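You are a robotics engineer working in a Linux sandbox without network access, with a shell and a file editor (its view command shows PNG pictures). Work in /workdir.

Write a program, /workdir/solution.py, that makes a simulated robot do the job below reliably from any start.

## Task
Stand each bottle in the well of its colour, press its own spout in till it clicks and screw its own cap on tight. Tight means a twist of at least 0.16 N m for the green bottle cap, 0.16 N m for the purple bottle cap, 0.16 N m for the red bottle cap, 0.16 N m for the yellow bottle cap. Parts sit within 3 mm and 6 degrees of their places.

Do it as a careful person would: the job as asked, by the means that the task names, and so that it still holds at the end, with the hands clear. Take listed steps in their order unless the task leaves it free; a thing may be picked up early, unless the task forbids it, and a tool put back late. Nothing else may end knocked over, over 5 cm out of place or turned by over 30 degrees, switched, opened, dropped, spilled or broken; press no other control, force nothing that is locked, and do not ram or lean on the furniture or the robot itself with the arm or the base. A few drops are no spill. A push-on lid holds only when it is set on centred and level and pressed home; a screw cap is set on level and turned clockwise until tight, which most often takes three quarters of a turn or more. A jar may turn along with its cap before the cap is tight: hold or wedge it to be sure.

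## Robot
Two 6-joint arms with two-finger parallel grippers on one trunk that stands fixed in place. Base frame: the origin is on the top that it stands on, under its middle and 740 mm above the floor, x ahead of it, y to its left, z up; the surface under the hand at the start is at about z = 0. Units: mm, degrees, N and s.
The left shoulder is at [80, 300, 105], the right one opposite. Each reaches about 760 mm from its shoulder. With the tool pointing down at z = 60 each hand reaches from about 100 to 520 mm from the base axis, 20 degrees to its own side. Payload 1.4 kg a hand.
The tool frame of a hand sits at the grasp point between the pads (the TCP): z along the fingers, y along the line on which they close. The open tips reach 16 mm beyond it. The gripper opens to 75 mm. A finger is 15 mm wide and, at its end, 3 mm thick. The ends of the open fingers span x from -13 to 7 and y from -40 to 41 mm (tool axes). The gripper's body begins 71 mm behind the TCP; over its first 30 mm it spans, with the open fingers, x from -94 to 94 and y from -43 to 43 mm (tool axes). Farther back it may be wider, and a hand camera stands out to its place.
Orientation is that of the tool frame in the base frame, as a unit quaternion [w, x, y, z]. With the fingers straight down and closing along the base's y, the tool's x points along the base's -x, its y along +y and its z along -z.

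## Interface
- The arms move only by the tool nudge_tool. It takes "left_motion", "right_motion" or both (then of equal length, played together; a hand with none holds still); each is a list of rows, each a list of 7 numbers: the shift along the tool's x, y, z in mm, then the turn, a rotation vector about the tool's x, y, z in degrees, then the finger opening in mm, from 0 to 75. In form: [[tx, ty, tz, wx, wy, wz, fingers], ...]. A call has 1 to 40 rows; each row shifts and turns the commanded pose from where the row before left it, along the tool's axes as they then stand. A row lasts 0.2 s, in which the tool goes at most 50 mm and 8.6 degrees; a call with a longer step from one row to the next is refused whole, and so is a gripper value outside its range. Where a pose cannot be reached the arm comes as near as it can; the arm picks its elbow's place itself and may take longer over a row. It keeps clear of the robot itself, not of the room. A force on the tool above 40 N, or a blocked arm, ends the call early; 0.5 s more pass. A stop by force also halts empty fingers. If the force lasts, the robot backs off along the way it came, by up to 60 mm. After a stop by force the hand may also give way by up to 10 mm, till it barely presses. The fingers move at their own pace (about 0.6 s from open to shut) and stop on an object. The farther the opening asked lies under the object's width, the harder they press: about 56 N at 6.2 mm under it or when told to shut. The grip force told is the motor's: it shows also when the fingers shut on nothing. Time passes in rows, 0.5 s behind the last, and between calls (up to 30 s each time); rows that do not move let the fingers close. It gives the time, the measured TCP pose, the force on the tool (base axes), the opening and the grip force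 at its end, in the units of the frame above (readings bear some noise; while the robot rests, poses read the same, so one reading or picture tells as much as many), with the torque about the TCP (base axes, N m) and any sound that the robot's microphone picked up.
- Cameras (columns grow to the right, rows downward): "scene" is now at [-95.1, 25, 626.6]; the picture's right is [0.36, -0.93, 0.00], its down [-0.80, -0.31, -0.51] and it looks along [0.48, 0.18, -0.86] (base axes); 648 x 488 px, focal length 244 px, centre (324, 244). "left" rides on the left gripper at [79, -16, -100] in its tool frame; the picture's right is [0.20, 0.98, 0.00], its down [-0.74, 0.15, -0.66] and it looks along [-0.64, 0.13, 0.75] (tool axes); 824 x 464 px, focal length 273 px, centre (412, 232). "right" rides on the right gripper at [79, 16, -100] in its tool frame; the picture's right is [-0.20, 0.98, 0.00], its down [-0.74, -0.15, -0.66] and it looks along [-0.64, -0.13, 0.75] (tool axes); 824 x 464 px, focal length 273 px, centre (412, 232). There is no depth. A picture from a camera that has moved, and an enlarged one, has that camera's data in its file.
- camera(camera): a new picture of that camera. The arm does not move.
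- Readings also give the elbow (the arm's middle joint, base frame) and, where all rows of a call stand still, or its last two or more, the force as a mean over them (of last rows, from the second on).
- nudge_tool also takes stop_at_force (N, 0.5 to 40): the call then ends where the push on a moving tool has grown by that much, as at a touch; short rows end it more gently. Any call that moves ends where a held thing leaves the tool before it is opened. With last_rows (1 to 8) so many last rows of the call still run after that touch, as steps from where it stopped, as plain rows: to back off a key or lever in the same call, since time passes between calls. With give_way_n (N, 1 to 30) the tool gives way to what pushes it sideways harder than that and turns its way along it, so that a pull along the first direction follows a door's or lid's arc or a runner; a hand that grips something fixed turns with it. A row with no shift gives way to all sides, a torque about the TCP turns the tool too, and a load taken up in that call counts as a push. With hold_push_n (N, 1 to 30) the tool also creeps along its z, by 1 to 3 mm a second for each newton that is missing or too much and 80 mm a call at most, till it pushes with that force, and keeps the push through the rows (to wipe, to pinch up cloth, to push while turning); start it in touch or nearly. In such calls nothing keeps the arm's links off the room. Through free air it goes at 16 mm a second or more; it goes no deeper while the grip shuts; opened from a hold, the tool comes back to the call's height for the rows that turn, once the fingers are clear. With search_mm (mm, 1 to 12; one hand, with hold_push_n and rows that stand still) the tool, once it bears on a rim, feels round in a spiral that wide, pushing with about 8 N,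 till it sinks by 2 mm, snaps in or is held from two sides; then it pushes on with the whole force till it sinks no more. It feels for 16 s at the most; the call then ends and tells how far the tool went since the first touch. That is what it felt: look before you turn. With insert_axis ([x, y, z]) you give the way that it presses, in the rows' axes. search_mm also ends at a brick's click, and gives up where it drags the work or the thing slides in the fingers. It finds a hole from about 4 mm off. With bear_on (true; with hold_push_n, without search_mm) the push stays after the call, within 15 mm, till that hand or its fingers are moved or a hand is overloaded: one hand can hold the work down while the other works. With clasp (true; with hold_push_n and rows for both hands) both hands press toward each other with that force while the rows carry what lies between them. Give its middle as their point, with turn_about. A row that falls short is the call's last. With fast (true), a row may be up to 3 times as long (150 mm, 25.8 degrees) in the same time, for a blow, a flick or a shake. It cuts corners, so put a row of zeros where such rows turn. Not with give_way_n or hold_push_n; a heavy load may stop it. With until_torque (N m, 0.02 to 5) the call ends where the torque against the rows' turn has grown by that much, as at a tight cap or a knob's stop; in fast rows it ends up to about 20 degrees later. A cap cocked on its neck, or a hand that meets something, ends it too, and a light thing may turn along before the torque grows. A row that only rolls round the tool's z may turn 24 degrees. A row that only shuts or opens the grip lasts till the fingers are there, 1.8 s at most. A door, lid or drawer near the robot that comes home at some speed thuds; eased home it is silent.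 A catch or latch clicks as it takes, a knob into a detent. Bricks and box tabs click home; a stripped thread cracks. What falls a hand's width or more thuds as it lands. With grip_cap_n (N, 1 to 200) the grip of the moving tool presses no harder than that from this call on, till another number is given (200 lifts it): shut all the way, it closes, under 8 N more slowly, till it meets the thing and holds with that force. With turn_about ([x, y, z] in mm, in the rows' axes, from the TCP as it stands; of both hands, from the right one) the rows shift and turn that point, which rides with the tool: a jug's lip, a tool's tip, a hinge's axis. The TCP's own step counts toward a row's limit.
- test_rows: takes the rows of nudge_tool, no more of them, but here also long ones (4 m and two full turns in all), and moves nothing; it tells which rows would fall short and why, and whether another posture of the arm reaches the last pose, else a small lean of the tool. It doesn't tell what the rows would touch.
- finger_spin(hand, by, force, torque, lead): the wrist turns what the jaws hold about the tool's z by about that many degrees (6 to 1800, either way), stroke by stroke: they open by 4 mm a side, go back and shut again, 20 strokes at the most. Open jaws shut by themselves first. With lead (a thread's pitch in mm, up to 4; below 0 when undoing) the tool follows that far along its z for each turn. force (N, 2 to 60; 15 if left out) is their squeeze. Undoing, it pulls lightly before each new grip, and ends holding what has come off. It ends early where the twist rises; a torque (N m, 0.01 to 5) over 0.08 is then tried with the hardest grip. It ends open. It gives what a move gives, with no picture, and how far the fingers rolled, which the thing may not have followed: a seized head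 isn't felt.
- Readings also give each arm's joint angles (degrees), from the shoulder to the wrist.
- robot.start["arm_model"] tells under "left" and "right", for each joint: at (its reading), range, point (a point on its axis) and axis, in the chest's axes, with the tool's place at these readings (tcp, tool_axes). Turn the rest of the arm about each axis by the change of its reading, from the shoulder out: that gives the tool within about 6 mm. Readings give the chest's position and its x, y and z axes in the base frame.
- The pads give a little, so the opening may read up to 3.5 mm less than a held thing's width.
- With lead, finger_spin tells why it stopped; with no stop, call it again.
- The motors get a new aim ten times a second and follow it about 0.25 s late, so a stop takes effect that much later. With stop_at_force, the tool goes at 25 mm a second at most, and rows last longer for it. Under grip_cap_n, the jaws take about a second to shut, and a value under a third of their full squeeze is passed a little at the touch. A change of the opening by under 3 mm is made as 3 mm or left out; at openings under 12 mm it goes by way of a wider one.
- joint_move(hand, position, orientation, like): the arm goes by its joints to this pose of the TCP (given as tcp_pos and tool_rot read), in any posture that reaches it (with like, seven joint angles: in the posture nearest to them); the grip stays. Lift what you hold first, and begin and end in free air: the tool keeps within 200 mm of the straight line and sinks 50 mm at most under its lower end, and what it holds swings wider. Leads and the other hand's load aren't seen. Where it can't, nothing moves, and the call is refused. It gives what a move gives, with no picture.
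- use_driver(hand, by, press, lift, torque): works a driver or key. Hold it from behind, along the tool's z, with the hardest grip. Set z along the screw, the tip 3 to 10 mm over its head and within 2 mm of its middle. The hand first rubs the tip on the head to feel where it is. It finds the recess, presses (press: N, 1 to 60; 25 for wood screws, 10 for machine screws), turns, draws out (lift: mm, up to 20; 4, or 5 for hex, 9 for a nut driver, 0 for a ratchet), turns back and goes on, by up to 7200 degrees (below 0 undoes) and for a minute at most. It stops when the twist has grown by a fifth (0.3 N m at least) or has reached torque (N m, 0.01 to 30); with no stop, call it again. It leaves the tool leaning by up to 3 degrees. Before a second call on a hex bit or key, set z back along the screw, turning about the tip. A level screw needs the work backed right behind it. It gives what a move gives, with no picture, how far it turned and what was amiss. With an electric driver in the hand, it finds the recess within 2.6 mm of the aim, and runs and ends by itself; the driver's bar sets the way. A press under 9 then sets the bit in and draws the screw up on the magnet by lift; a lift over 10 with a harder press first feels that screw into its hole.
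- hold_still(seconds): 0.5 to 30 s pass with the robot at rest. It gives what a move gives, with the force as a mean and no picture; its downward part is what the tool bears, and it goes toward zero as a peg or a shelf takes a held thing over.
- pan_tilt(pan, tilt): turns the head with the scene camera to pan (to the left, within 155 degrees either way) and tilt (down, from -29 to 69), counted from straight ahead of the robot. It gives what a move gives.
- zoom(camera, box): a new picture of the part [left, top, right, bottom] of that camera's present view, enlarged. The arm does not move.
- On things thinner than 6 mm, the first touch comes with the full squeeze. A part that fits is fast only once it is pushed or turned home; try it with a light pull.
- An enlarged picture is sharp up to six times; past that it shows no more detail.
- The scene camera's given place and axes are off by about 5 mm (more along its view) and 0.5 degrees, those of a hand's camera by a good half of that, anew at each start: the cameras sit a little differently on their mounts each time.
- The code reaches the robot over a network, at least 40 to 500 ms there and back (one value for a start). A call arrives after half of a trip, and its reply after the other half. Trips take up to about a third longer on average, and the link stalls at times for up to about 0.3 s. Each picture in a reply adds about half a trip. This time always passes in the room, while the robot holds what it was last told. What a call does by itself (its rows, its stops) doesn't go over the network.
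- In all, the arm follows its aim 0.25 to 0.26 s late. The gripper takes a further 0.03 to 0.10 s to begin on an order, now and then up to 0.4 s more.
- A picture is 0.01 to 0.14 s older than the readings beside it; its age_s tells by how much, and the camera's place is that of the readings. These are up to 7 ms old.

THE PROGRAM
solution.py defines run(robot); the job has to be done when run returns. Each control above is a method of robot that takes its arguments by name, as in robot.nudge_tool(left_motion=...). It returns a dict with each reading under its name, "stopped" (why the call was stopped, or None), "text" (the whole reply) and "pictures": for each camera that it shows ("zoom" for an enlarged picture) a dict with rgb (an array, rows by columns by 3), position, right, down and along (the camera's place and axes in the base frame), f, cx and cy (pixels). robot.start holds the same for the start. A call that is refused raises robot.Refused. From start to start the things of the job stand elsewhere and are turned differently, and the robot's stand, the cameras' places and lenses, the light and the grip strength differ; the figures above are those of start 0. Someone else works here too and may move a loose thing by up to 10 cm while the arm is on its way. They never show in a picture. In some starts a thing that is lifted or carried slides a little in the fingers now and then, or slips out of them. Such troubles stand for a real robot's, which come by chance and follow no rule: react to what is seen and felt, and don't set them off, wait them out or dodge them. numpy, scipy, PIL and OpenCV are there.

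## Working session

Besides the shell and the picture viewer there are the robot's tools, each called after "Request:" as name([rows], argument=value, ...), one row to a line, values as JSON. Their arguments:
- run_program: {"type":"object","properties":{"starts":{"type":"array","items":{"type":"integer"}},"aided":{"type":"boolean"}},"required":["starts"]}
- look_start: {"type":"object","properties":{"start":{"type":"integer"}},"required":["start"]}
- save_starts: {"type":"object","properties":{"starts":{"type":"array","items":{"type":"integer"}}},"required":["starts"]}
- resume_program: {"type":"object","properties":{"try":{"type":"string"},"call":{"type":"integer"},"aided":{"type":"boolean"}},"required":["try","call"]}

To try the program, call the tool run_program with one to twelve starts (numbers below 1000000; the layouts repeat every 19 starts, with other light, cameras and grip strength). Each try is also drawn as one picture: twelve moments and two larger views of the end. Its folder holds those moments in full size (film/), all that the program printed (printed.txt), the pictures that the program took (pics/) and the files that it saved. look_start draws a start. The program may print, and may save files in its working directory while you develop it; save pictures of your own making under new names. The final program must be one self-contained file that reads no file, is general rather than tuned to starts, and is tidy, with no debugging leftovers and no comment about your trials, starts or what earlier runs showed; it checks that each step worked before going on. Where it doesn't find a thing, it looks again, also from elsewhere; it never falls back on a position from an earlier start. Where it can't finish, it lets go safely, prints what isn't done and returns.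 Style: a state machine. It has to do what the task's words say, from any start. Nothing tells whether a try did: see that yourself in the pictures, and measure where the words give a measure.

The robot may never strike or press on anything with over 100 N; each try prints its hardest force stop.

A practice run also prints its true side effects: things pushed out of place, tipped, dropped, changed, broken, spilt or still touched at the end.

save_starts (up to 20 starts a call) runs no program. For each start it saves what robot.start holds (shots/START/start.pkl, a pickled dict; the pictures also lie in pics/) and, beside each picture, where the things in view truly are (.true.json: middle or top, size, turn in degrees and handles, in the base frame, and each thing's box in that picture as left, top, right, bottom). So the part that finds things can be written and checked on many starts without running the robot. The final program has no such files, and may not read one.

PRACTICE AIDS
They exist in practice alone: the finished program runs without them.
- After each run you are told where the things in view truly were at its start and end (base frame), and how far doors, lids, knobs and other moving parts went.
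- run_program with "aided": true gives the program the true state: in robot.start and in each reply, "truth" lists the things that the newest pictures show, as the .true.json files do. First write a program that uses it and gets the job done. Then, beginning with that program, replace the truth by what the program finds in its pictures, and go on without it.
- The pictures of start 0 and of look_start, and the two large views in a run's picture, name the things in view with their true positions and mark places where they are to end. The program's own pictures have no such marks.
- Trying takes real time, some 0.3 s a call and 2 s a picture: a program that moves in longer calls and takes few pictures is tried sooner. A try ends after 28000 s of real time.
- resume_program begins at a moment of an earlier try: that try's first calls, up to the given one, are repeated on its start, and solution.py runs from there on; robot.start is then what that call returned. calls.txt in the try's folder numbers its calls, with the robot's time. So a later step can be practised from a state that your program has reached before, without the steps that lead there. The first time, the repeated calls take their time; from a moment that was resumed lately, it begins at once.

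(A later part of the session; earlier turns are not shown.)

```bash
cd /workdir && ls && wc -l src/*.py && cat src/10_geometry.py src/20_things.py
```

```text
build.py
data
dev
pics
runs
shots
solution.py
src
start0
v
  109 src/10_geometry.py
  141 src/20_things.py
  308 src/30_vision.py
  186 src/40_world.py
  238 src/50_arm.py
  390 src/60_planner.py
  488 src/70_job.py
 1860 total
"""Stands four bottles in their wells, presses their spouts in and screws their caps on.

Lengths are in mm, angles in degrees. Poses are 4 x 4 matrices, and most functions take
whole stacks of them.
"""
from itertools import permutations

import cv2
import numpy as np
from scipy.sparse.csgraph import dijkstra
from scipy.spatial.transform import Rotation

RNG = np.random.default_rng(0)


class Trouble(Exception):
    """A step did not work out."""


# ---------------------------------------------------------------- poses and kinematics

X, Y, Z = range(3)


def shift(x=0.0, y=0.0, z=0.0):
    xyz = np.stack(np.broadcast_arrays(x, y, z), -1)
    pose = np.tile(np.eye(4), xyz.shape[:-1] + (1, 1))
    pose[..., :3, 3] = xyz
    return pose


def turn(axis, degrees):
    angle = np.radians(degrees)
    i, j = (axis + 1) % 3, (axis + 2) % 3
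    pose = np.tile(np.eye(4), np.shape(angle) + (1, 1))
    pose[..., i, i] = pose[..., j, j] = np.cos(angle)
    pose[..., j, i], pose[..., i, j] = np.sin(angle), -np.sin(angle)
    return pose


def make_pose(rotation, position):
    pose = shift(*np.transpose(position))
    pose[..., :3, :3] = rotation.as_matrix()
    return pose


def twist(step):
    """The pose for a shift and a rotation vector."""
    return make_pose(Rotation.from_rotvec(step[..., 3:], degrees=True), step[..., :3])


def untwist(pose):
    rotation = Rotation.from_matrix(pose[..., :3, :3]).as_rotvec(degrees=True)
    return np.concatenate([pose[..., :3, 3], rotation], -1)


def nudged(pose, step, pivot):
    """The pose after a step in the axes of its parent frame, turning about the pivot."""
    return shift(*pivot) @ twist(step) @ shift(*-pivot) @ pose


def inv(pose):
    return np.linalg.inv(pose)


def apply(pose, points):
    points = np.asarray(points, float)
    moved = np.atleast_2d(points) @ np.swapaxes(pose[..., :3, :3], -1, -2) + pose[..., None, :3, 3]
    return moved[..., 0, :] if points.ndim == 1 else moved


def norm(vectors):
    return np.linalg.norm(vectors, axis=-1)


def tilt(pose):
    """The angle between a pose's z and the vertical."""
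    return np.degrees(np.arccos(np.clip(pose[..., 2, 2], -1, 1)))


def grid(*axes):
    """All combinations of the given values, one to a row."""
    return np.stack(np.meshgrid(*axes, indexing='ij'), -1).reshape(-1, len(axes)).astype(float)


def chain(q):
    """The frames of upper arm, forearm, wrist and tool in an arm's own frame."""
    q = np.moveaxis(np.asarray(q, float), -1, 0)
    upper = turn(Z, q[0]) @ shift(20) @ turn(Y, q[1])
    fore = upper @ shift(z=264) @ turn(Y, q[2])
    wrist = fore @ shift(245, 0, 60) @ turn(Y, q[3])
    tool = wrist @ shift(74) @ turn(Z, q[4]) @ turn(X, q[5]) @ shift(166.3, 0, -44) @ turn(Y, 90)
    return upper, fore, wrist, tool


def solve_chain(tool):
    """The joint angles for a tool pose in an arm's own frame; where it is too far, the elbow is straight."""
    x, y, z = np.moveaxis(apply(tool, [-44, 0, -166.3]), -1, 0)
    swing = np.degrees(np.arctan2(y, x))
    hand = turn(Z, -swing) @ tool @ turn(Y, -90)
    pitch = np.arctan2(-hand[..., 2, 0], hand[..., 0, 0])
    out, up = np.hypot(x, y) - 20 - 74 * np.cos(pitch), z + 74 * np.sin(pitch)
    span, fore = np.hypot(out, up), np.hypot(245, 60)
    span = np.clip(span, 264 - fore + 1, 264 + fore - 1e-3)
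    shoulder = np.arctan2(out, up) - np.arccos((264**2 + span**2 - fore**2) / (2 * 264 * span))
    elbow = np.arccos((span**2 - 264**2 - fore**2) / (2 * 264 * fore)) - np.arctan2(245, 60)
    return np.degrees(np.stack([
        np.radians(swing), shoulder, elbow, pitch - shoulder - elbow,
        np.arcsin(np.clip(hand[..., 1, 0], -1, 1)), np.arctan2(-hand[..., 1, 2], hand[..., 1, 1])], -1))


# ---------------------------------------------------------------- the things of the job

COLOURS = {'green': 1, 'purple': 2, 'red': 4, 'yellow': 8}      # bits of a picture's labels
PAINT, WOOD, DARK, PLAIN = 15, 16, 32, 64

RACK_TOP, WELL_FLOOR, WELL_X = 31.5, 8.0, (108.0, 36.0, -36.0, -108.0)
NECK_TOP, PLUG_LENGTH = 88.0, 9.7
RESTS_AT = {'bottle': 0.0, 'spout': 80.0, 'cap': 80.0}          # above the bottle's base, when just set on
ENDS_AT = {'bottle': 0.0, 'spout': 78.3, 'cap': 71.0}           # and when pressed or screwed home
WAY_IN = {'bottle': 23.5, 'spout': 8.0, 'cap': 31.0}            # from first touch to the rest
PITCH = 3.0                                                     # of the caps' thread
MOST_TRIES = 8                                                  # for each part
TABLE = np.array([680, 430])                                    # how far it runs from the rack's middle
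SHEET = turn(X, 62)                                             # the leaflet leans back


def prism(half_x, half_y, corner, low, high, taper=1.0):
    """The vertices of an upright prism with rounded corners; all corner, it is a cylinder."""
    angle = (np.arange(48) + 0.5) * np.pi / 24
    around = np.column_stack([np.cos(angle), np.sin(angle)])
    ring = np.sign(around) * [half_x - corner, half_y - corner] + corner * around
    return np.vstack([np.insert(ring, 2, low, 1), np.insert(ring * taper, 2, high, 1)])


def rod(radius, low, high, top_radius=None):
    return prism(radius, radius, radius, low, high, (top_radius or radius) / radius)


def probes(points, bits=0, normal=(0, 0, 0)):
    """Points that show these labels (0: the thing's own colour) when they face a camera."""
    return np.array([[*point, *normal, bits] for point in points], float)


def solid(half_x, half_y, low, high, corner=0.0, at=np.eye(4)):
    return at @ shift(z=(low + high) / 2), (half_x, half_y, (high - low) / 2), corner


class Shape:
    """Convex pieces that give the outline, probes to search with, and solids to keep off.

    A part's origin is the middle of its lower end, as it is when fitted.
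    """

    def __init__(self, pieces, probe_list, solids, height=0.0, radius=0.0, blinds=()):
        self.pieces, self.probes, self.solids = pieces, np.vstack(probe_list), solids
        self.height, self.radius, self.blinds = height, radius, blinds
        self.middle = np.array([0, 0, height / 2])
        self.lying = shift(z=radius) @ turn(Y, 90) @ shift(z=-height / 2)


def bottle_shape():
    marks = [probes([[0, 0, 86], [0, 0, 80]], PLAIN | DARK)]
    for side in turn(Z, [0, 90, 180, 270]):
        marks += [probes(apply(side, grid([18], [-15, 0, 15], [3, 14, 26, 65])), 0, side[:3, 0]),
                  probes(apply(side, grid([18], [-11, 11], [35])), PLAIN | DARK, side[:3, 0]),
                  probes(apply(side, grid([16], [-15, -8, 0, 8, 15], [69.5])), 0, side[:3, :3] @ [0.5, 0, 0.7])]
    return Shape([prism(18, 18, 2.4, 0, 69.5)], marks,
                 [solid(18, 18, 0, 70, 2), solid(12, 12, 70, NECK_TOP, 12)], NECK_TOP, 18,
                 blinds=[rod(13, 70, NECK_TOP + 1)])


def spout_shape():
    pieces = [np.vstack([rod(5.75, 0, 0), rod(6.75, 1, PLUG_LENGTH)]),
              rod(10.2, PLUG_LENGTH, 18.8), rod(5.75, 18.8, 32, 1.8)]
    inner = [rod(5.6, 1.2, 6)[::8], rod(9, 10.8, 17.7)[::6], rod(3.8, 22, 30.5, 1)[::12]]
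    return Shape(pieces, [probes(np.vstack(inner))],
                 [solid(7, 7, 0, 10, 7), solid(10.2, 10.2, 10, 19, 10.2), solid(4, 4, 19, 32, 4)],
                 32, 10.3)


def cap_shape():
    inner = [rod(14.5, 1.5, 42.5)[::6], rod(14.5, 15, 29)[::8], rod(6, 12, 32)[::12]]
    return Shape([np.vstack([rod(15.85, 0, 43), rod(14.85, 44, 44)])], [probes(np.vstack(inner))],
                 [solid(16, 16, 0, 44, 16)], 44, 16)


def rack_shape():
    between = (142, 72, 0, -72, -142)
    top = [probes(grid(np.linspace(-140, 140, 9), [-30], [RACK_TOP]), WOOD),
           probes(grid(between, [-15, 5, 30], [RACK_TOP]), WOOD),
           probes(grid(np.add.outer(WELL_X, [-20, 0, 20]).ravel(), [28], [RACK_TOP]), PAINT)]
    rails = [solid(144.6, 7.4, 0, RACK_TOP, at=shift(y=y)) for y in (-26.3, 26.3)]
    blocks = [solid(17.1, 33, 0, RACK_TOP, at=shift(x)) for x in between[1:-1]]
    ends = [solid(8.8, 33, 0, RACK_TOP, at=shift(x)) for x in (-135.8, 135.8)]
    return Shape([grid([-144.6, 144.6], [-33.7, 33.7], [0, RACK_TOP])], top,
                 rails + blocks + ends + [solid(168, 14, 0, WELL_FLOOR)], RACK_TOP)


def board_shape():
    top = probes(grid(np.linspace(-96, 96, 7), [-21, 21], [15]), WOOD)
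    around = probes(np.vstack([grid([-80, 0, 80], [-40, 40], [15]), grid([-115, 115], [0], [15])]), PLAIN)
    return Shape([grid([-100, 100], [-25, 25], [0, 15])], [top, around], [solid(100, 25, 0, 15)], 15)


def leaflet_shape():
    """The leaflet is known by the three racks drawn on it; its origin is under its front edge."""
    drawn = [np.linspace(start, end, 8) for start, end in (
        ([-181, 209, 0], [-88, 192, 0]), ([-51, 61, 0], [47, 46, 0]), ([85, 64, 0], [183, 64, 0]))]
    blank = [line[::2] + [0, up, 0] for line, up in zip(drawn + drawn[::2], (-20, -21, -18, 20, 18))]
    return Shape([apply(SHEET, grid([-210, 210], [0, 300], [0]))],
                 [probes(apply(SHEET, np.vstack(drawn * 2)), PAINT | WOOD),
                  probes(apply(SHEET, np.vstack(blank)), PLAIN)],
                 [solid(215, 155, -50, 4, at=SHEET @ shift(y=150)), solid(215, 60, 0, 150, at=shift(y=140))])


SHAPES = {'fingers': Shape([], [probes([[0, 0, 0]])], []),
          'bottle': bottle_shape(), 'spout': spout_shape(), 'cap': cap_shape(),
          'rack': rack_shape(), 'board': board_shape(), 'leaflet': leaflet_shape()}
TAG = grid([-23.8, 23.8], [22.3, 34.1], [10.8, 31.9])


class Thing:
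    def __init__(self, kind, colour=None):
        self.kind, self.colour, self.shape = kind, colour, SHAPES[kind]
        self.name = f'{colour} {kind}' if colour else kind
        self.bits = COLOURS.get(colour, WOOD | PAINT if kind == 'leaflet' else WOOD)
        self.tries = self.searches = 0
        self.forget()

    def forget(self):
        self.faces = [(self.shape.pieces, self.bits)]           # outlines with their labels
        self.blinds = self.shape.blinds                         # pieces that hide these
        self.pose = None                                        # None while it isn't found
        self.held = None                                        # its pose in the tool's frame
        self.evidence = 0.0                                     # for which end of a cap is open
        self.placed = False                                     # in its well, or on its bottle
        self.done = False

    @property
    def pending(self):
        return not self.done and self.tries < MOST_TRIES

    @property
    def middle(self):
        return apply(self.pose, self.shape.middle)

    @property
    def upright(self):
        return tilt(self.pose) < 25
```

```bash
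cd /workdir && cat src/50_arm.py
```

```text
# ---------------------------------------------------------------- an arm

LOWEST = np.array([-140, -30, -71, -86.5, -80, -115])           # joint limits, with some reserve
HIGHEST = np.array([140, 112, 80, 86.5, 80, 115])
STIFFNESS = np.array([80, 80, 80, 10, 10, 10])                  # of the joints, N m / rad
PARKED = np.array([58, -20, 12, 82, 0, 0])
OPEN = 75.0
MOUNT_DOUBT = np.diag([4, 4, 4, 0.3, 0.3, 0.3])**2

# How far an arm may truly be from its readings: its stand, its joints' zeros, its hand, three
# sags under its own weight, and what changes from one posture to the next.
ERROR_SPREAD = np.array([12, 12, 4, 0.6, 0.6, 1, 0.5, 1, 1, 3, 3, 3, 3, 3, 3, 1, 1, 1, 0.3, 0.7, 0.4,
                         0.5, 0.5, 0.5, 0.12, 0.12, 0.12])
STAND, ZEROS, HAND, SAG, PASSING = (slice(*ends) for ends in ((0, 6), (6, 12), (12, 18), (18, 21), (21, 27)))


def finger_pieces(width, back=-4.0):
    """The two fingers as convex pieces in the tool's frame, from their tips to z = back."""
    thick, edge = 2.7 + 0.168 * (16 - back), -4.3 - 0.907 * (16 - back)
    corners = np.array([[7, 0, 15.1], [6.1, 0, 16], [6.1, 2.7, 16], [7, 2.7, 15.1], [-4.3, 0, 16], [-4.3, 2.7, 16],
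                        [7, 0, back], [7, thick, back], [edge, 0, back], [edge, thick - 1, back]])
    return [(corners + [0, width / 2, 0]) * [1, side, 1] for side in (1, -1)]


def joint_reserve(q):
    return np.nan_to_num(np.minimum(q - LOWEST, HIGHEST - q).min(-1), nan=-99)


def raised(tools, rise, back):
    """The tool lifted, and by a share of that drawn back."""
    way = np.array([0, 0, 1]) - back * tools[..., :3, Z] * [1, 1, 0]
    return shift(*np.moveaxis(way * np.asarray(rise)[..., None], -1, 0)) @ tools


class Arm:
    """Moves one arm, and learns from its camera where its hand truly is."""

    def __init__(self, robot, side):
        self.robot, self.side = robot, side
        self.sign = 1 if side == 'left' else -1
        self.base = shift(60, 300 * self.sign, 105)
        self.note(robot.start)
        self.aim = self.reading                                 # the commanded pose
        self.aim_known = True
        self.bias = np.zeros(6)                                 # what the joints' aims must lead by
        self.opening, self.heard = OPEN, ''
        self.first_q = self.q
        picture = robot.start['pictures'][side]
        self.mount = self.given_mount = inv(self.reading) @ camera_pose(picture)
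        self.white = white_of(picture['rgb'])
        self.errors, self.covariance = np.zeros(len(ERROR_SPREAD)), np.diag(ERROR_SPREAD**2)
        self.mount_known = self.calibrated = False
        self.calibrations = 0

    def note(self, reply):
        rotation = Rotation.from_quat(np.roll(reply[self.side + '_tool_rot'], -1))
        self.reply, self.reading = reply, make_pose(rotation, reply[self.side + '_tcp_pos'])

    @property
    def q(self):
        return solve_chain(inv(self.base) @ self.reading)

    @property
    def pose(self):
        return self.tool(self.q)

    @property
    def width(self):
        return self.reply[self.side + '_grip_width']

    @property
    def parked(self):
        return np.abs(self.q - self.parking).max() < 5

    @property
    def parking(self):
        return PARKED * [self.sign, 1, 1, 1, 1, 1]

    def joint_errors(self, q, errors):
        shoulder, pitch, yaw = np.radians([q[..., 1], q[..., 1:4].sum(-1), q[..., 4]])
        sag = np.zeros_like(q)
        sag[..., [1, 3, 4]] = np.stack([np.sin(shoulder), np.cos(pitch) * np.cos(yaw), np.sin(pitch) * np.sin(yaw)], -1)
        return errors[ZEROS] + sag * np.insert(errors[SAG], [0, 1, 3], 0)

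    def frames(self, q, errors=None):
        """The true frames of upper arm, forearm, wrist and tool at these joint readings."""
        errors = self.errors if errors is None else errors
        *links, tool = self.base @ twist(errors[STAND]) @ np.array(chain(q + self.joint_errors(q, errors)))
        return *links, tool @ twist(errors[HAND] + errors[PASSING])

    def tool(self, q, errors=None):
        return self.frames(q, errors)[3]

    def solids(self, q):
        upper, fore, _, tool = self.frames(q)
        return [solid(60, 60, 0, 320, 60, upper), solid(165, 45, -40, 105, 0, fore @ shift(125)),
                solid(105, 65, -270, 18, 0, tool @ shift(-5))]

    def joints(self, pose):
        """The joint readings at which the tool truly has this pose."""
        stand, hand = self.base @ twist(self.errors[STAND]), twist(self.errors[HAND] + self.errors[PASSING])
        q = solve_chain(inv(stand) @ pose @ inv(hand))
        return q - self.joint_errors(q - self.joint_errors(q, self.errors), self.errors)

    def camera_doubt(self, q):
        """How the camera's pose depends on the arm's errors, and its covariance."""
        poses = np.array([self.tool(q, self.errors + step) @ self.mount
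                          for step in np.vstack([0 * self.errors, 0.01 * np.eye(len(self.errors))])])
        slope = untwist(poses[1:] @ inv(poses[0]))
        slope[:, :3] = poses[1:, :3, 3] - poses[0, :3, 3]
        slope = slope.T / 0.01
        return slope, slope @ self.covariance @ slope.T

    def forget_posture(self):
        self.errors[PASSING] = self.covariance[PASSING] = self.covariance[:, PASSING] = 0
        drift = 0.0002 * ERROR_SPREAD**2
        drift[PASSING] = ERROR_SPREAD[PASSING]**2
        self.covariance += np.diag(drift)

    def learn(self, fit):
        """Takes in where a picture showed the camera to be (a Kalman update)."""
        slope, doubt = self.camera_doubt(self.q)
        gain = self.covariance @ slope.T @ inv(doubt)
        self.errors += gain @ fit.step
        self.covariance -= gain @ (doubt - fit.covariance) @ gain.T

    def find_mount(self):
        """Finds how the camera sits on the hand from the fingertips' outline, if that is clear."""
        fingers = Thing('fingers')
        fingers.faces = [(finger_pieces(self.width, -25), DARK)]
        picture = take_picture(self.robot, self.side, self.mount, np.vstack(finger_pieces(self.width, 6)), 7)
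        view = View(picture, self.white, self.mount)
        fits = [Fit(view, [(fingers, np.eye(4), FIXED)], MOUNT_DOUBT, (4, 3, 2, 1, 0.5, 0.5), first)
                for first in np.vstack([np.zeros(6), 4 * np.eye(6)[:3], -4 * np.eye(6)[:3]])]
        best = max(fits, key=lambda fit: fit.agreement[0])
        if best.agreement[0] > 0.6:
            self.mount, self.mount_known = best.camera, True

    def view(self, points=None, margin=0.0):
        """A picture from the hand, enlarged to the given points and a margin round them."""
        picture = take_picture(self.robot, self.side, self.pose @ self.mount, points, margin)
        self.reading = camera_pose(picture) @ inv(self.given_mount)
        view = View(picture, self.white, self.pose @ self.mount)
        view.wipe(view.labels, [(finger_pieces(self.width, -50), DARK | PLAIN)], self.pose, 1)
        return view

    def command(self, path, openings=None, **options):
        """Sends joint aims, one to a row. Says whether all rows were played."""
        poses = self.base @ chain(path)[3]
        openings = np.broadcast_to(self.opening if openings is None else openings, len(poses))
        self.opening = float(openings[-1])
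        steps = untwist(inv(np.concatenate([[self.aim], poses[:-1]])) @ poses)
        rows = np.column_stack([steps, openings]).tolist()
        for first in range(0, len(rows), 40):
            self.note(self.robot.nudge_tool(**{self.side + '_motion': rows[first:first + 40]}, **options))
            self.heard += self.reply.get('heard') or ''
            if self.reply['stopped'] or any('out of reach' in key for key in self.reply):
                self.aim, self.aim_known = self.reading, False
                return False
        self.aim = poses[-1]
        return True

    def rows_through(self, corners, pace=25.0):
        """Joint aims from the present one through the corners, at most `pace` mm apart."""
        rows = [solve_chain(inv(self.base) @ self.aim)]
        for corner in corners:
            poses = chain(np.linspace(rows[-1], corner, 9))[3]
            steps = untwist(inv(poses[:-1]) @ poses[1:])
            count = 8 * max(norm(steps[:, :3]).max() / pace, norm(steps[:, 3:]).max() / 7.5)
            count = max(count, np.abs(corner - rows[-1]).max() / 7.5, 1)
            rows += list(np.linspace(rows[-1], corner, int(np.ceil(count)) + 1)[1:])
        return np.array(rows[1:])

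    def move(self, corners, pace=25.0):
        if not np.isfinite(corners).all():
            raise Trouble('a pose is out of reach')
        if not self.command(self.rows_through(list(corners) + [corners[-1]], pace)):
            raise Trouble(f'the {self.side} arm was stopped: {self.reply["stopped"]}')

    def follow(self, path):
        """Travels along a planned way, resting a moment at each corner."""
        self.bias = np.zeros(6)
        self.move(np.repeat(path, 2, 0))
        if not self.aim_known:
            goal = self.base @ chain(path[-1])[3]
            self.note(self.robot.joint_move(
                hand=self.side, position=goal[:3, 3].tolist(),
                orientation=np.roll(Rotation.from_matrix(goal[:3, :3]).as_quat(), 1).tolist()))
            self.aim, self.aim_known = goal, True

    def slide(self, goal, pace=8.0):
        """Moves the tool along a straight line."""
        start = self.pose
        step = untwist(inv(start) @ goal)
        if norm(step[:3]) > 90 or norm(step[3:]) > 20:
            raise Trouble(f'the {self.side} hand is not where it should be')
        shares = np.linspace(0, 1, int(norm(step[:3]) / pace) + 2)[1:]
        self.move(self.joints(np.array([start @ twist(share * step) for share in shares])) + self.bias, 2 * pace)

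    def settle(self, goal, tolerance, tries=8):
        """Works the tool onto a pose against the joints' friction, by damped least squares."""
        weights = np.array([1, 1, 1, 3, 3, 3])
        for _ in range(tries):
            miss = untwist(inv(self.pose) @ goal)
            if norm(miss[:3]) < tolerance and norm(miss[3:]) < 0.7:
                break
            slope = weights * untwist(inv(self.pose) @ self.tool(self.q + 0.01 * np.eye(6))) / 0.01
            step = np.linalg.solve(slope @ slope.T + 0.5 * np.eye(6), slope @ (weights * miss))
            self.bias = np.clip(self.bias + 0.6 * step, -2.5, 2.5)
            self.move([self.joints(goal) + self.bias])

    def lead_for(self, q, force):
        """How far the joints' aims must lead for the tool to push with this force."""
        moved = self.tool(q + 0.01 * np.eye(6))[:, :3, 3] - self.tool(q)[:3, 3]
        return np.degrees(np.asarray(force) @ (moved.T / np.radians(0.01) / 1000) / STIFFNESS)

    def twist_about(self, point):
        """The torque that the hand feels about the vertical through a point."""
        lever = (self.pose[:3, 3] - point) / 1000
        return self.reply[self.side + '_moment'][Z] + np.cross(lever, self.reply[self.side + '_mean force'])[Z]

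    def relax(self):
        """Takes the aim back to where the hand is, so that it doesn't jump when it lets go."""
        self.bias = np.zeros(6)
        self.move([self.q])

    def lift(self):
        """Goes up from wherever the hand is, or up and back, as far as it can reach."""
        for rise, back in grid([35, 15], [0, 0.5, 1.5]):
            goal = raised(self.pose, rise, back)
            if joint_reserve(self.joints(goal)) > -1.5:
                return self.slide(goal)

    def grip(self, opening, **options):
        if abs(opening - self.opening) > 2.9 or options:
            self.command([solve_chain(inv(self.base) @ self.aim)] * 3, opening, **options)
```

```bash
cd /workdir && cat src/70_job.py
```

```text
# ---------------------------------------------------------------- the job

SCENE_DOUBT = np.diag([4, 4, 7, 0.5, 0.5, 0.5])**2
IN_HAND = np.array([4, 0.6, 4, 2, 8, 2])
ON_BOTTLE = np.array([1, 1, 5, 1, 1, 1e-3])
PECKS = (0, -2.5, 2.5, 0, -4.5, 4.5, -1.5, 1.5, -6.5)           # a camera judges distance least well
HOME = 4.0                      # a part this near its rest has found its way in
PRESS_FORCES = (14, 19, 24, 29, 34)
SCREW_GRIP = 30                 # N; with this the fingers slip before the thread can come to harm
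SNUG, TIGHT = 0.09, 0.28        # N m beyond what a loose cap takes; the job asks for 0.16
MOST_TROUBLES = 40


class Job:
    """A state machine: each state is a method that returns the next state."""

    def __init__(self, robot):
        self.robot = robot
        self.world = World()
        self.arms = [Arm(robot, side) for side in ('left', 'right')]
        self.planner = Planner(self.world, self.arms)
        self.scene = camera_pose(robot.start['pictures']['scene'])
        self.white = white_of(robot.start['pictures']['scene']['rgb'])
        self.move = None                                        # what a hand is busy with
        self.part = None                                        # set on its bottle, and not yet fast
        self.spin = np.eye(4)                                   # how the held part is to be turned
        self.troubles = 0

    def run(self):
        state = self.fold
        while state:
            state = self.step(state)

    def step(self, state):
        try:
            return state()
        except Exception as trouble:
            print(f'{state.__name__}: {trouble}')
            self.troubles += 1
            return self.recover if self.troubles < MOST_TROUBLES + 8 else self.report

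    # ------------------------------------------------------------ looking and travelling

    def scene_view(self, picture):
        view = View(picture, self.white, camera_pose(picture))
        for arm in self.arms:
            boxes = [apply(at, grid(*np.outer(half, [-1, 1]))) for at, half, _ in arm.solids(arm.q)]
            view.wipe(view.labels, [(boxes, DARK | PLAIN)], np.eye(4), 10)
        return view

    def scan(self):
        """Searches all that the head's camera sees, in nine enlarged parts."""
        width, height = self.robot.start['pictures']['scene']['rgb'].shape[1::-1]
        boxes = [[left, top, left + width // 3, top + height // 3 + 1]
                 for top in (0, height // 3, height - height // 3 - 1) for left in range(0, width, width // 3)]
        view = self.scene_view(stitch([self.robot.zoom(camera='scene', box=box)['pictures']['zoom'] for box in boxes]))
        first = self.world.rack.pose is None
        self.world.find_fixtures(view)
        if self.world.rack.pose is not None:
            if not first:
                view.pose = self.world.sight(view, SCENE_DOUBT, keep=False).camera
            self.world.update(view)
            if first:
                self.world.sight(view, SCENE_DOUBT, LEVEL)

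    def lookouts(self, arm, points, count):
        """Postures to look from; they keep above any bottle that may stand there unseen."""
        unseen = any(thing.kind == 'bottle' for thing in self.world.missing())
        return lookouts(self.planner.space(arm), points, NECK_TOP + 15 if unseen else 35, count)

    def vantages(self):
        """Looks from one place after another: from the hands, past the arms, with the head turned."""
        for arm in self.planner.able:
            points = apply(self.world.rack.pose, grid([-420, -210, 0, 210, 420], [-190, 0, 190], [0]))
            nearer = points[points[:, Y] * arm.sign > -60]
            for point in sorted(nearer, key=lambda point: norm(point - arm.base[:3, 3])):
                postures = self.lookouts(arm, [point], 1500)
                if len(postures):
                    self.travel(arm, min(postures, key=lambda q: norm(q - arm.q)))
                    yield self.look(arm)
            self.park(arm)
        for arm in self.arms:
            self.travel(arm, arm.first_q)
        yield self.scan()
        pan, pitch = self.robot.start['head pan, tilt']
        for arm, aside in zip(self.arms, (45, -45)):
            self.park(arm)
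            self.robot.pan_tilt(pan=pan + aside, tilt=pitch)
            self.scan()
            self.robot.pan_tilt(pan=pan, tilt=pitch)
            yield

    def glance(self):
        """Checks with the head's camera that the loose parts are still where they were."""
        points = [thing.middle for thing in self.world.things()]
        view = self.scene_view(take_picture(self.robot, 'scene', self.scene, points, 110))
        view.pose = self.world.sight(view, SCENE_DOUBT, keep=False).camera
        self.world.update(view)

    def look(self, arm, points=None, margin=0.0, doubted=None):
        """Takes a picture from the hand, and learns from it where the hand and the parts are."""
        arm.forget_posture()
        view = arm.view(points, margin)
        if all(part.held is None for part in self.world.parts.values()):
            self.world.update(view, doubted)
        fit = self.world.sight(view, arm.camera_doubt(arm.q)[1])
        arm.learn(fit)
        view.pose = fit.camera
        return view

    def travel(self, arm, goal, load=None, gaps=(25, 14, 8, 3)):
        space = self.planner.space(arm, load=load, now=True)
        for gap in gaps:
            path = space.route(goal, arm.width if load else max(arm.width, arm.opening), gap)
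            if path is not None:
                return arm.follow(path)
        raise Trouble(f'the {arm.side} arm has no free way')

    def park(self, arm):
        if not arm.parked:
            self.travel(arm, arm.parking)

    # ------------------------------------------------------------ states

    def fold(self):
        """Draws both arms back, out of the head camera's view."""
        for arm in self.arms:
            arm.follow([np.append(arm.q[0], PARKED[1:]), arm.parking])
        return self.survey

    def survey(self):
        self.scan()
        return self.choose if all(thing.colour for thing in self.world.missing()) else self.search

    def search(self):
        self.move = None
        for thing in self.world.missing():
            thing.searches += bool(self.planner.able) or not thing.colour
        for _ in self.vantages():
            if not self.world.missing():
                break
        return self.choose

    def choose(self):
        """Draws the arms back, looks over the table and decides what comes next."""
        self.move = None
        for arm in self.arms:
            self.park(arm)
        parts = self.world.due()
        if not parts or self.troubles >= MOST_TROUBLES:
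            return self.report
        if self.world.rack.pose is None:
            return self.search if self.world.rack.searches < 2 else self.report
        self.glance()
        if any(not arm.calibrated and arm.calibrations < 2 for arm in self.arms):
            return self.calibrate
        if not self.planner.able:
            return self.report
        if any(thing.searches < (3 if thing in parts else 1) for thing in self.world.missing()):
            return self.search
        parts = [part for part in parts if part.pose is not None]
        for part in parts:
            if part.placed:
                part.tries += 1
                self.part = part
                return self.press if part.kind == 'spout' else self.screw
        self.move = self.planner.choose(parts)
        if not self.move:
            for part in parts:
                part.tries += 2
                part.forget()
            raise Trouble('no way to take the ' + ' or the '.join(part.name for part in parts))
        self.move.part.tries += 1
        return self.approach

    def calibrate(self):
        """Looks at the rack from several postures, to learn an arm's errors."""
        arm = min((arm for arm in self.arms if not arm.calibrated), key=lambda arm: arm.calibrations)
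        arm.calibrations += 1
        rack = self.world.rack
        postures = self.lookouts(arm, apply(rack.pose, grid([-60, 0, 60], [0], [20])), 8000)
        learnt = 0
        for choice in np.array_split(postures, 10) if len(postures) >= 10 else ():
            best = max(choice[:30], key=lambda q: np.linalg.slogdet(arm.camera_doubt(q)[1])[1] * bool(learnt)
                       - norm(q - arm.q) / 100)
            self.travel(arm, best, gaps=(30, 20))
            if not arm.mount_known:
                arm.find_mount()
            arm.forget_posture()
            view, doubt = arm.view(apply(rack.pose, rack.shape.pieces[0]), 60), arm.camera_doubt(arm.q)[1]
            first = likely_step(view, [thing for thing in self.world.things() if thing is not self.world.leaflet], doubt)
            fit = Fit(view, [(rack, rack.pose, FIXED)], doubt, (6, 4, 3, 2, 1, 1), first)
            if arm.mount_known and fit.agreement[0] > 0.35:
                arm.learn(fit)
                learnt += 1
                view.pose = fit.camera
                self.world.update(view)
                if learnt == 6:
                    arm.calibrated = True
                    return self.choose
        raise Trouble(f'the {arm.side} camera does not make out the rack')

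    def replan(self):
        """Plans the move again with what the hand has seen."""
        arm, part, old = self.move.arm, self.move.part, self.move
        if part.pose is None:
            raise Trouble(f'the {part.name} is gone')
        if old.goal is None:
            self.move = self.planner.direct(part, old)
        else:
            self.move = cheapest(self.planner.picks(arm, part, [old.hold], skews=SKEWS, like=old))
            if self.move:
                self.move.goal = old.goal
        if not self.move:
            self.move = old
            raise Trouble(f'the {part.name} cannot be taken as planned')
        return norm(untwist(inv(old.tool) @ self.move.tool)[3:])

    def approach(self):
        """Goes above the part and looks at it, first from farther off."""
        arm, part = self.move.arm, self.move.part
        arm.grip(OPEN)
        far = arm.joints(raised(self.move.tool, np.array([90, 75, 60]), 0.5))
        far = far[self.planner.space(arm).gaps(far, OPEN) > 10]
        if len(far):
            self.travel(arm, far[0])
            self.look(arm, doubted=part)
            self.replan()
        arm.grip(self.move.opening)
        for _ in range(3):
            self.travel(arm, arm.joints(raised(self.move.tool, RISES[-1], 0.5)))
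            self.look(arm, part.middle, part.shape.height / 2 + 35, doubted=part)
            if self.replan() < 8:
                return self.grasp
            arm.grip(self.move.opening)
        raise Trouble(f'the {part.name} keeps moving')

    def grasp(self):
        arm, part, tool, hold = self.move.arm, self.move.part, self.move.tool, self.move.hold
        arm.grip(self.move.opening)
        for rise, tolerance in ((RISES[-1], 1.5), (RISES[-2], 0.8), (5, 1.0), (0, 1.0)):
            arm.slide(raised(tool, rise, 0.5))
            arm.settle(raised(tool, rise, 0.5), tolerance, 4)
        arm.grip(0, grip_cap_n=200)
        if not -4 < arm.width - hold.width < 2.5:
            raise Trouble(f'the fingers closed to {arm.width} mm on the {part.name}')
        nominal = inv(hold.tools[0])
        part.held = shift(*(inv(arm.pose) @ tool)[:3, 3] * [1, 0, 1]) @ nominal
        arm.slide(raised(tool, RISES[-1], 0.5))
        self.feel(arm, part, first=True)
        return self.carry

    def holding(self):
        return self.move.part.held is not None and self.move.arm.width > self.move.hold.width - 6

    def check_grip(self):
        if not self.holding():
            raise Trouble(f'the {self.move.part.name} has slipped out')

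    def feel(self, arm, part, first=False):
        """Finds how the part sits in the fingers.

        Its distance from the camera shows only faintly, so that is kept unless the part has slid.
        """
        self.check_grip()
        view = arm.view(apply(arm.pose @ part.held, np.vstack(part.shape.pieces)), 12)
        view.pose = arm.mount
        fit = Fit(view, [(part, part.held, IN_HAND)], reaches=(5, 3, 2, 1, 0.6))
        if fit.agreement[0] > 0.2:
            before, after = apply(np.array([part.held, fit.poses[0]]), part.shape.middle) - arm.mount[:3, 3]
            line = after / norm(after)
            farther = line * (line @ (after - before))
            slid = norm(after - before - farther) > 1.5 or tilt(inv(part.held) @ fit.poses[0]) > 4
            part.held = shift(*-farther * (0 if slid else 0.5 if first else 1)) @ fit.poses[0]
        part.pose = arm.pose @ part.held

    def carry(self):
        arm, part = self.move.arm, self.move.part
        hold = Hold(self.move.hold.width, inv(part.held), self.move.hold.spins)
        if self.move.goal is None:
            goal, rise = self.world.seat(part), WAY_IN[part.kind] + 12
            costs, openings = self.planner.seat_costs(arm, part, [hold])
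        else:
            goal, rise = self.move.goal, 25
            costs, openings = hold_costs(self.planner.space(arm), goal, [hold])
        if np.isinf(costs.min()):
            raise Trouble(f'the {part.name} cannot be set down as it is held')
        self.spin, self.move.opening = turn(Z, hold.spins[costs.argmin()]), openings.flat[costs.argmin()]
        self.travel(arm, arm.joints(shift(z=rise) @ goal @ self.spin @ inv(part.held)), part)
        return self.fit if self.move.goal is None else self.lay_down

    def let_go(self):
        arm, part = self.move.arm, self.move.part
        self.check_grip()
        arm.relax()
        part.pose, part.held = arm.pose @ part.held, None
        arm.grip(self.move.opening)
        arm.lift()

    def lay_down(self):
        arm, part = self.move.arm, self.move.part
        self.feel(arm, part)
        tool = self.move.goal @ self.spin @ inv(part.held)
        for rise in (6, -1):
            arm.slide(shift(z=rise) @ tool)
            arm.settle(shift(z=rise) @ tool, 1.2, 3)
        self.let_go()
        part.pose = self.move.goal
        self.look(arm, doubted=part)
        return self.choose

    def over_seat(self, rise, ahead=0.0, aside=0.0):
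        """The tool's pose with the held part above its place; `ahead` is along the camera's view."""
        part = self.move.part
        pose = shift(z=rise) @ self.world.seat(part) @ self.spin @ inv(part.held)
        across = pose[:3, Y] * [1, 1, 0]
        return shift(*(np.multiply.outer(ahead, np.cross(across, [0, 0, 1])) + np.multiply.outer(aside, across)).T) @ pose

    def lower(self, ahead):
        """Lowers the held part, with a wiggle wherever it is held up. Says whether it got home."""
        arm = self.move.arm

        def height():
            return (arm.pose - self.over_seat(0))[Z, 3]

        for _ in range(7):
            goal = max(height() - 12, -5)
            arm.slide(self.over_seat(goal, ahead), 3)
            before = height()
            print('  in', ahead, goal, (arm.pose - self.over_seat(0))[:3, 3].round(1), arm.reply[arm.side + '_force'])
            if before > goal + 4 and before > HOME:
                angle, size = np.arange(30) * np.pi / 3.5, 6 * np.sin(np.linspace(0.3, 3.1, 30))
                path = self.over_seat(before - 4, ahead + size * np.sin(angle), size * np.cos(angle))
                arm.move(arm.joints(path) + arm.bias + arm.lead_for(arm.q, [0, 0, -0.7]))
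                print('  wiggled', (arm.pose - self.over_seat(0))[:3, 3].round(1), arm.reply[arm.side + '_force'])
            if height() <= HOME or height() > max(before - 2.5, goal + 4):
                break
        return height() <= HOME

    def fit(self):
        """Sets the held part in its place, trying a little nearer and farther if need be."""
        arm, part = self.move.arm, self.move.part
        hover = WAY_IN[part.kind] + 4
        for each in self.arms:
            each.heard = ''
        for attempt, ahead in enumerate(PECKS):
            for rise in (hover + 6, hover) if attempt % 3 == 0 else ():
                arm.slide(self.over_seat(rise))
                arm.settle(self.over_seat(rise), 1.5, 3)
                self.look(arm)
                if rise > hover:
                    self.feel(arm, part)
            arm.slide(self.over_seat(hover, ahead))
            arm.settle(self.over_seat(hover, ahead), 0.6, 4)
            if self.lower(ahead):
                break
        else:
            raise Trouble(f'the {part.name} does not go in')
        arm.slide(self.over_seat(-6, ahead), 3)
        print('  home', (arm.pose - self.over_seat(0))[:3, 3].round(1), arm.reply[arm.side + '_force'])
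        self.let_go()
        self.world.place(part, self.spin)
        self.inspect(arm, part)
        self.part, part.done = part, part.kind == 'bottle'
        return {'bottle': self.choose, 'spout': self.press, 'cap': self.screw}[part.kind]

    def inspect(self, arm, part):
        """Checks that a part is at its place, and gives its height above where it is to end."""
        view = self.look(arm, part.middle, 70)
        pose = Fit(view, [(part, part.pose, ON_BOTTLE)], reaches=(6, 4, 2, 1, 0.6)).poses[0]
        met, bare = probe_shares(view, view.labels, part, pose)
        height = (pose - self.world.seat(part))[Z, 3] + RESTS_AT[part.kind] - ENDS_AT[part.kind]
        print('  inspect', part.name, round(met, 2), round(bare, 2), round(height, 1))
        if met < 0.2 < bare:
            part.forget()
            raise Trouble(f'the {part.name} is not at its place')
        return height

    def come_over(self, move):
        """Brings the hand over a part that sits at its place, and gives the tool's pose on it."""
        if not move:
            raise Trouble(f'the {self.part.name} is out of reach from above')
        self.move, arm, part = move, move.arm, move.part
        on_part = inv(part.pose) @ move.tool
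        self.park(self.planner.other(arm))
        arm.grip(move.opening)
        self.travel(arm, arm.joints(shift(z=22) @ move.tool))
        self.look(arm)
        self.inspect(arm, part)
        return part.pose @ on_part

    def press(self):
        """Presses on the spout's flange with the fingertips, harder each time, till it clicks."""
        tool = self.come_over(self.planner.pressing(self.part))
        arm, spout = self.move.arm, self.part
        for rise in (16, 4):
            arm.slide(shift(z=rise) @ tool)
            arm.settle(shift(z=rise) @ tool, 0.7)
        arm.slide(shift(z=-2) @ tool, 3)
        q = arm.q
        for force in PRESS_FORCES:
            if not arm.command([q + arm.lead_for(q, [0, 0, -force])] * 3) or 'snap' in arm.heard:
                break
        print('  press', force, arm.reply[arm.side + '_mean force'], (arm.pose - tool)[:3, 3])
        spout.done = any('snap' in each.heard for each in self.arms)
        arm.relax()
        arm.lift()
        self.inspect(arm, spout)
        if not spout.done:
            raise Trouble(f'the {spout.name} did not click')
        return self.choose

    def screw(self):
        """Turns the cap in strokes; once it feels snug, in small steps until the twist shows it tight."""
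        tool = self.come_over(self.planner.screwing(self.part))
        arm, cap, stroke = self.move.arm, self.part, self.move.stroke
        arm.slide(tool)
        arm.settle(tool, 1, 3)
        on_cap, bias, twists = inv(cap.pose) @ tool, arm.bias, [0.05]

        def angle_now():
            return np.degrees(np.arctan2(*(inv(cap.pose) @ arm.pose @ inv(on_cap))[X, [Y, X]]))

        def swing(end, sink, opening, **options):
            start = (angle_now() + 90) % 360 - 90
            angles = np.concatenate([np.linspace(start, end, int(abs(end - start) / 7) + 2), [end] * 3])
            return arm.command(arm.joints(cap.pose @ turn(Z, -angles) @ shift(z=-sink) @ on_cap) + bias, opening, **options)

        snug, twist_felt, turned = False, 0.0, 0
        while turned < 1800 and twist_felt < TIGHT:
            sink = min(PITCH * turned / 360, RESTS_AT['cap'] - ENDS_AT['cap'] - 2)
            swing(0, sink, self.move.opening)
            arm.grip(0, grip_cap_n=SCREW_GRIP)
            if arm.width < self.move.hold.width - 5:
                raise Trouble(f'the fingers missed the {cap.name}')
            loose = np.clip(np.median(twists), 0.03, 0.1)
            for angle in range(5, min(stroke, 60) + 1, 5) if snug else ():
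                swing(angle, sink + 3, 0)
                twist_felt = arm.twist_about(cap.middle) - loose
                print('  step', angle, round(twist_felt, 2))
                if twist_felt >= TIGHT:
                    break
            else:
                snug = not swing(stroke, sink + 3, 0, until_torque=0.2)
                if not snug:
                    twists.append(arm.twist_about(cap.middle))
                    snug = twists[-1] - loose > SNUG
            turned += stroke
            print('  twist', turned, round(angle_now()), round(twists[-1], 2), arm.width, snug)
            arm.grip(self.move.opening)
        arm.lift()
        cap.pose = self.world.seat(cap) @ shift(z=-5)
        height = self.inspect(arm, cap)
        if twist_felt < TIGHT or height > 3:
            raise Trouble(f'the {cap.name} is not home: {height:.0f} mm high, {twist_felt:.2f} N m')
        cap.done = True
        return self.choose

    def recover(self):
        """After a step that went wrong: lifts the hand clear, and lays down what it still holds."""
        if not self.move:
            return self.choose
        move, arm, part = self.move, self.move.arm, self.move.part
        move.troubles += 1
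        self.planner.failed.append(move)
        arm.relax()
        if self.holding() and move.troubles < 4:
            arm.lift()
            hold = Hold(move.hold.width, inv(part.held), move.hold.spins)
            move.goal = self.planner.best_spot(arm, part, hold, self.planner.spots(part))[1]
            return self.carry
        if part.held is not None:
            part.forget()
        self.move = None
        arm.grip(min(max(arm.width + 8, move.opening), OPEN))
        arm.lift()
        self.look(arm)
        return self.choose

    def report(self):
        left = [part.name for part in self.world.parts.values() if not part.done]
        print('Not done: ' + ', '.join(left) if left else 'All bottles stand in their wells, with spouts in and caps tight.')


def run(robot):
    Job(robot).run()
```

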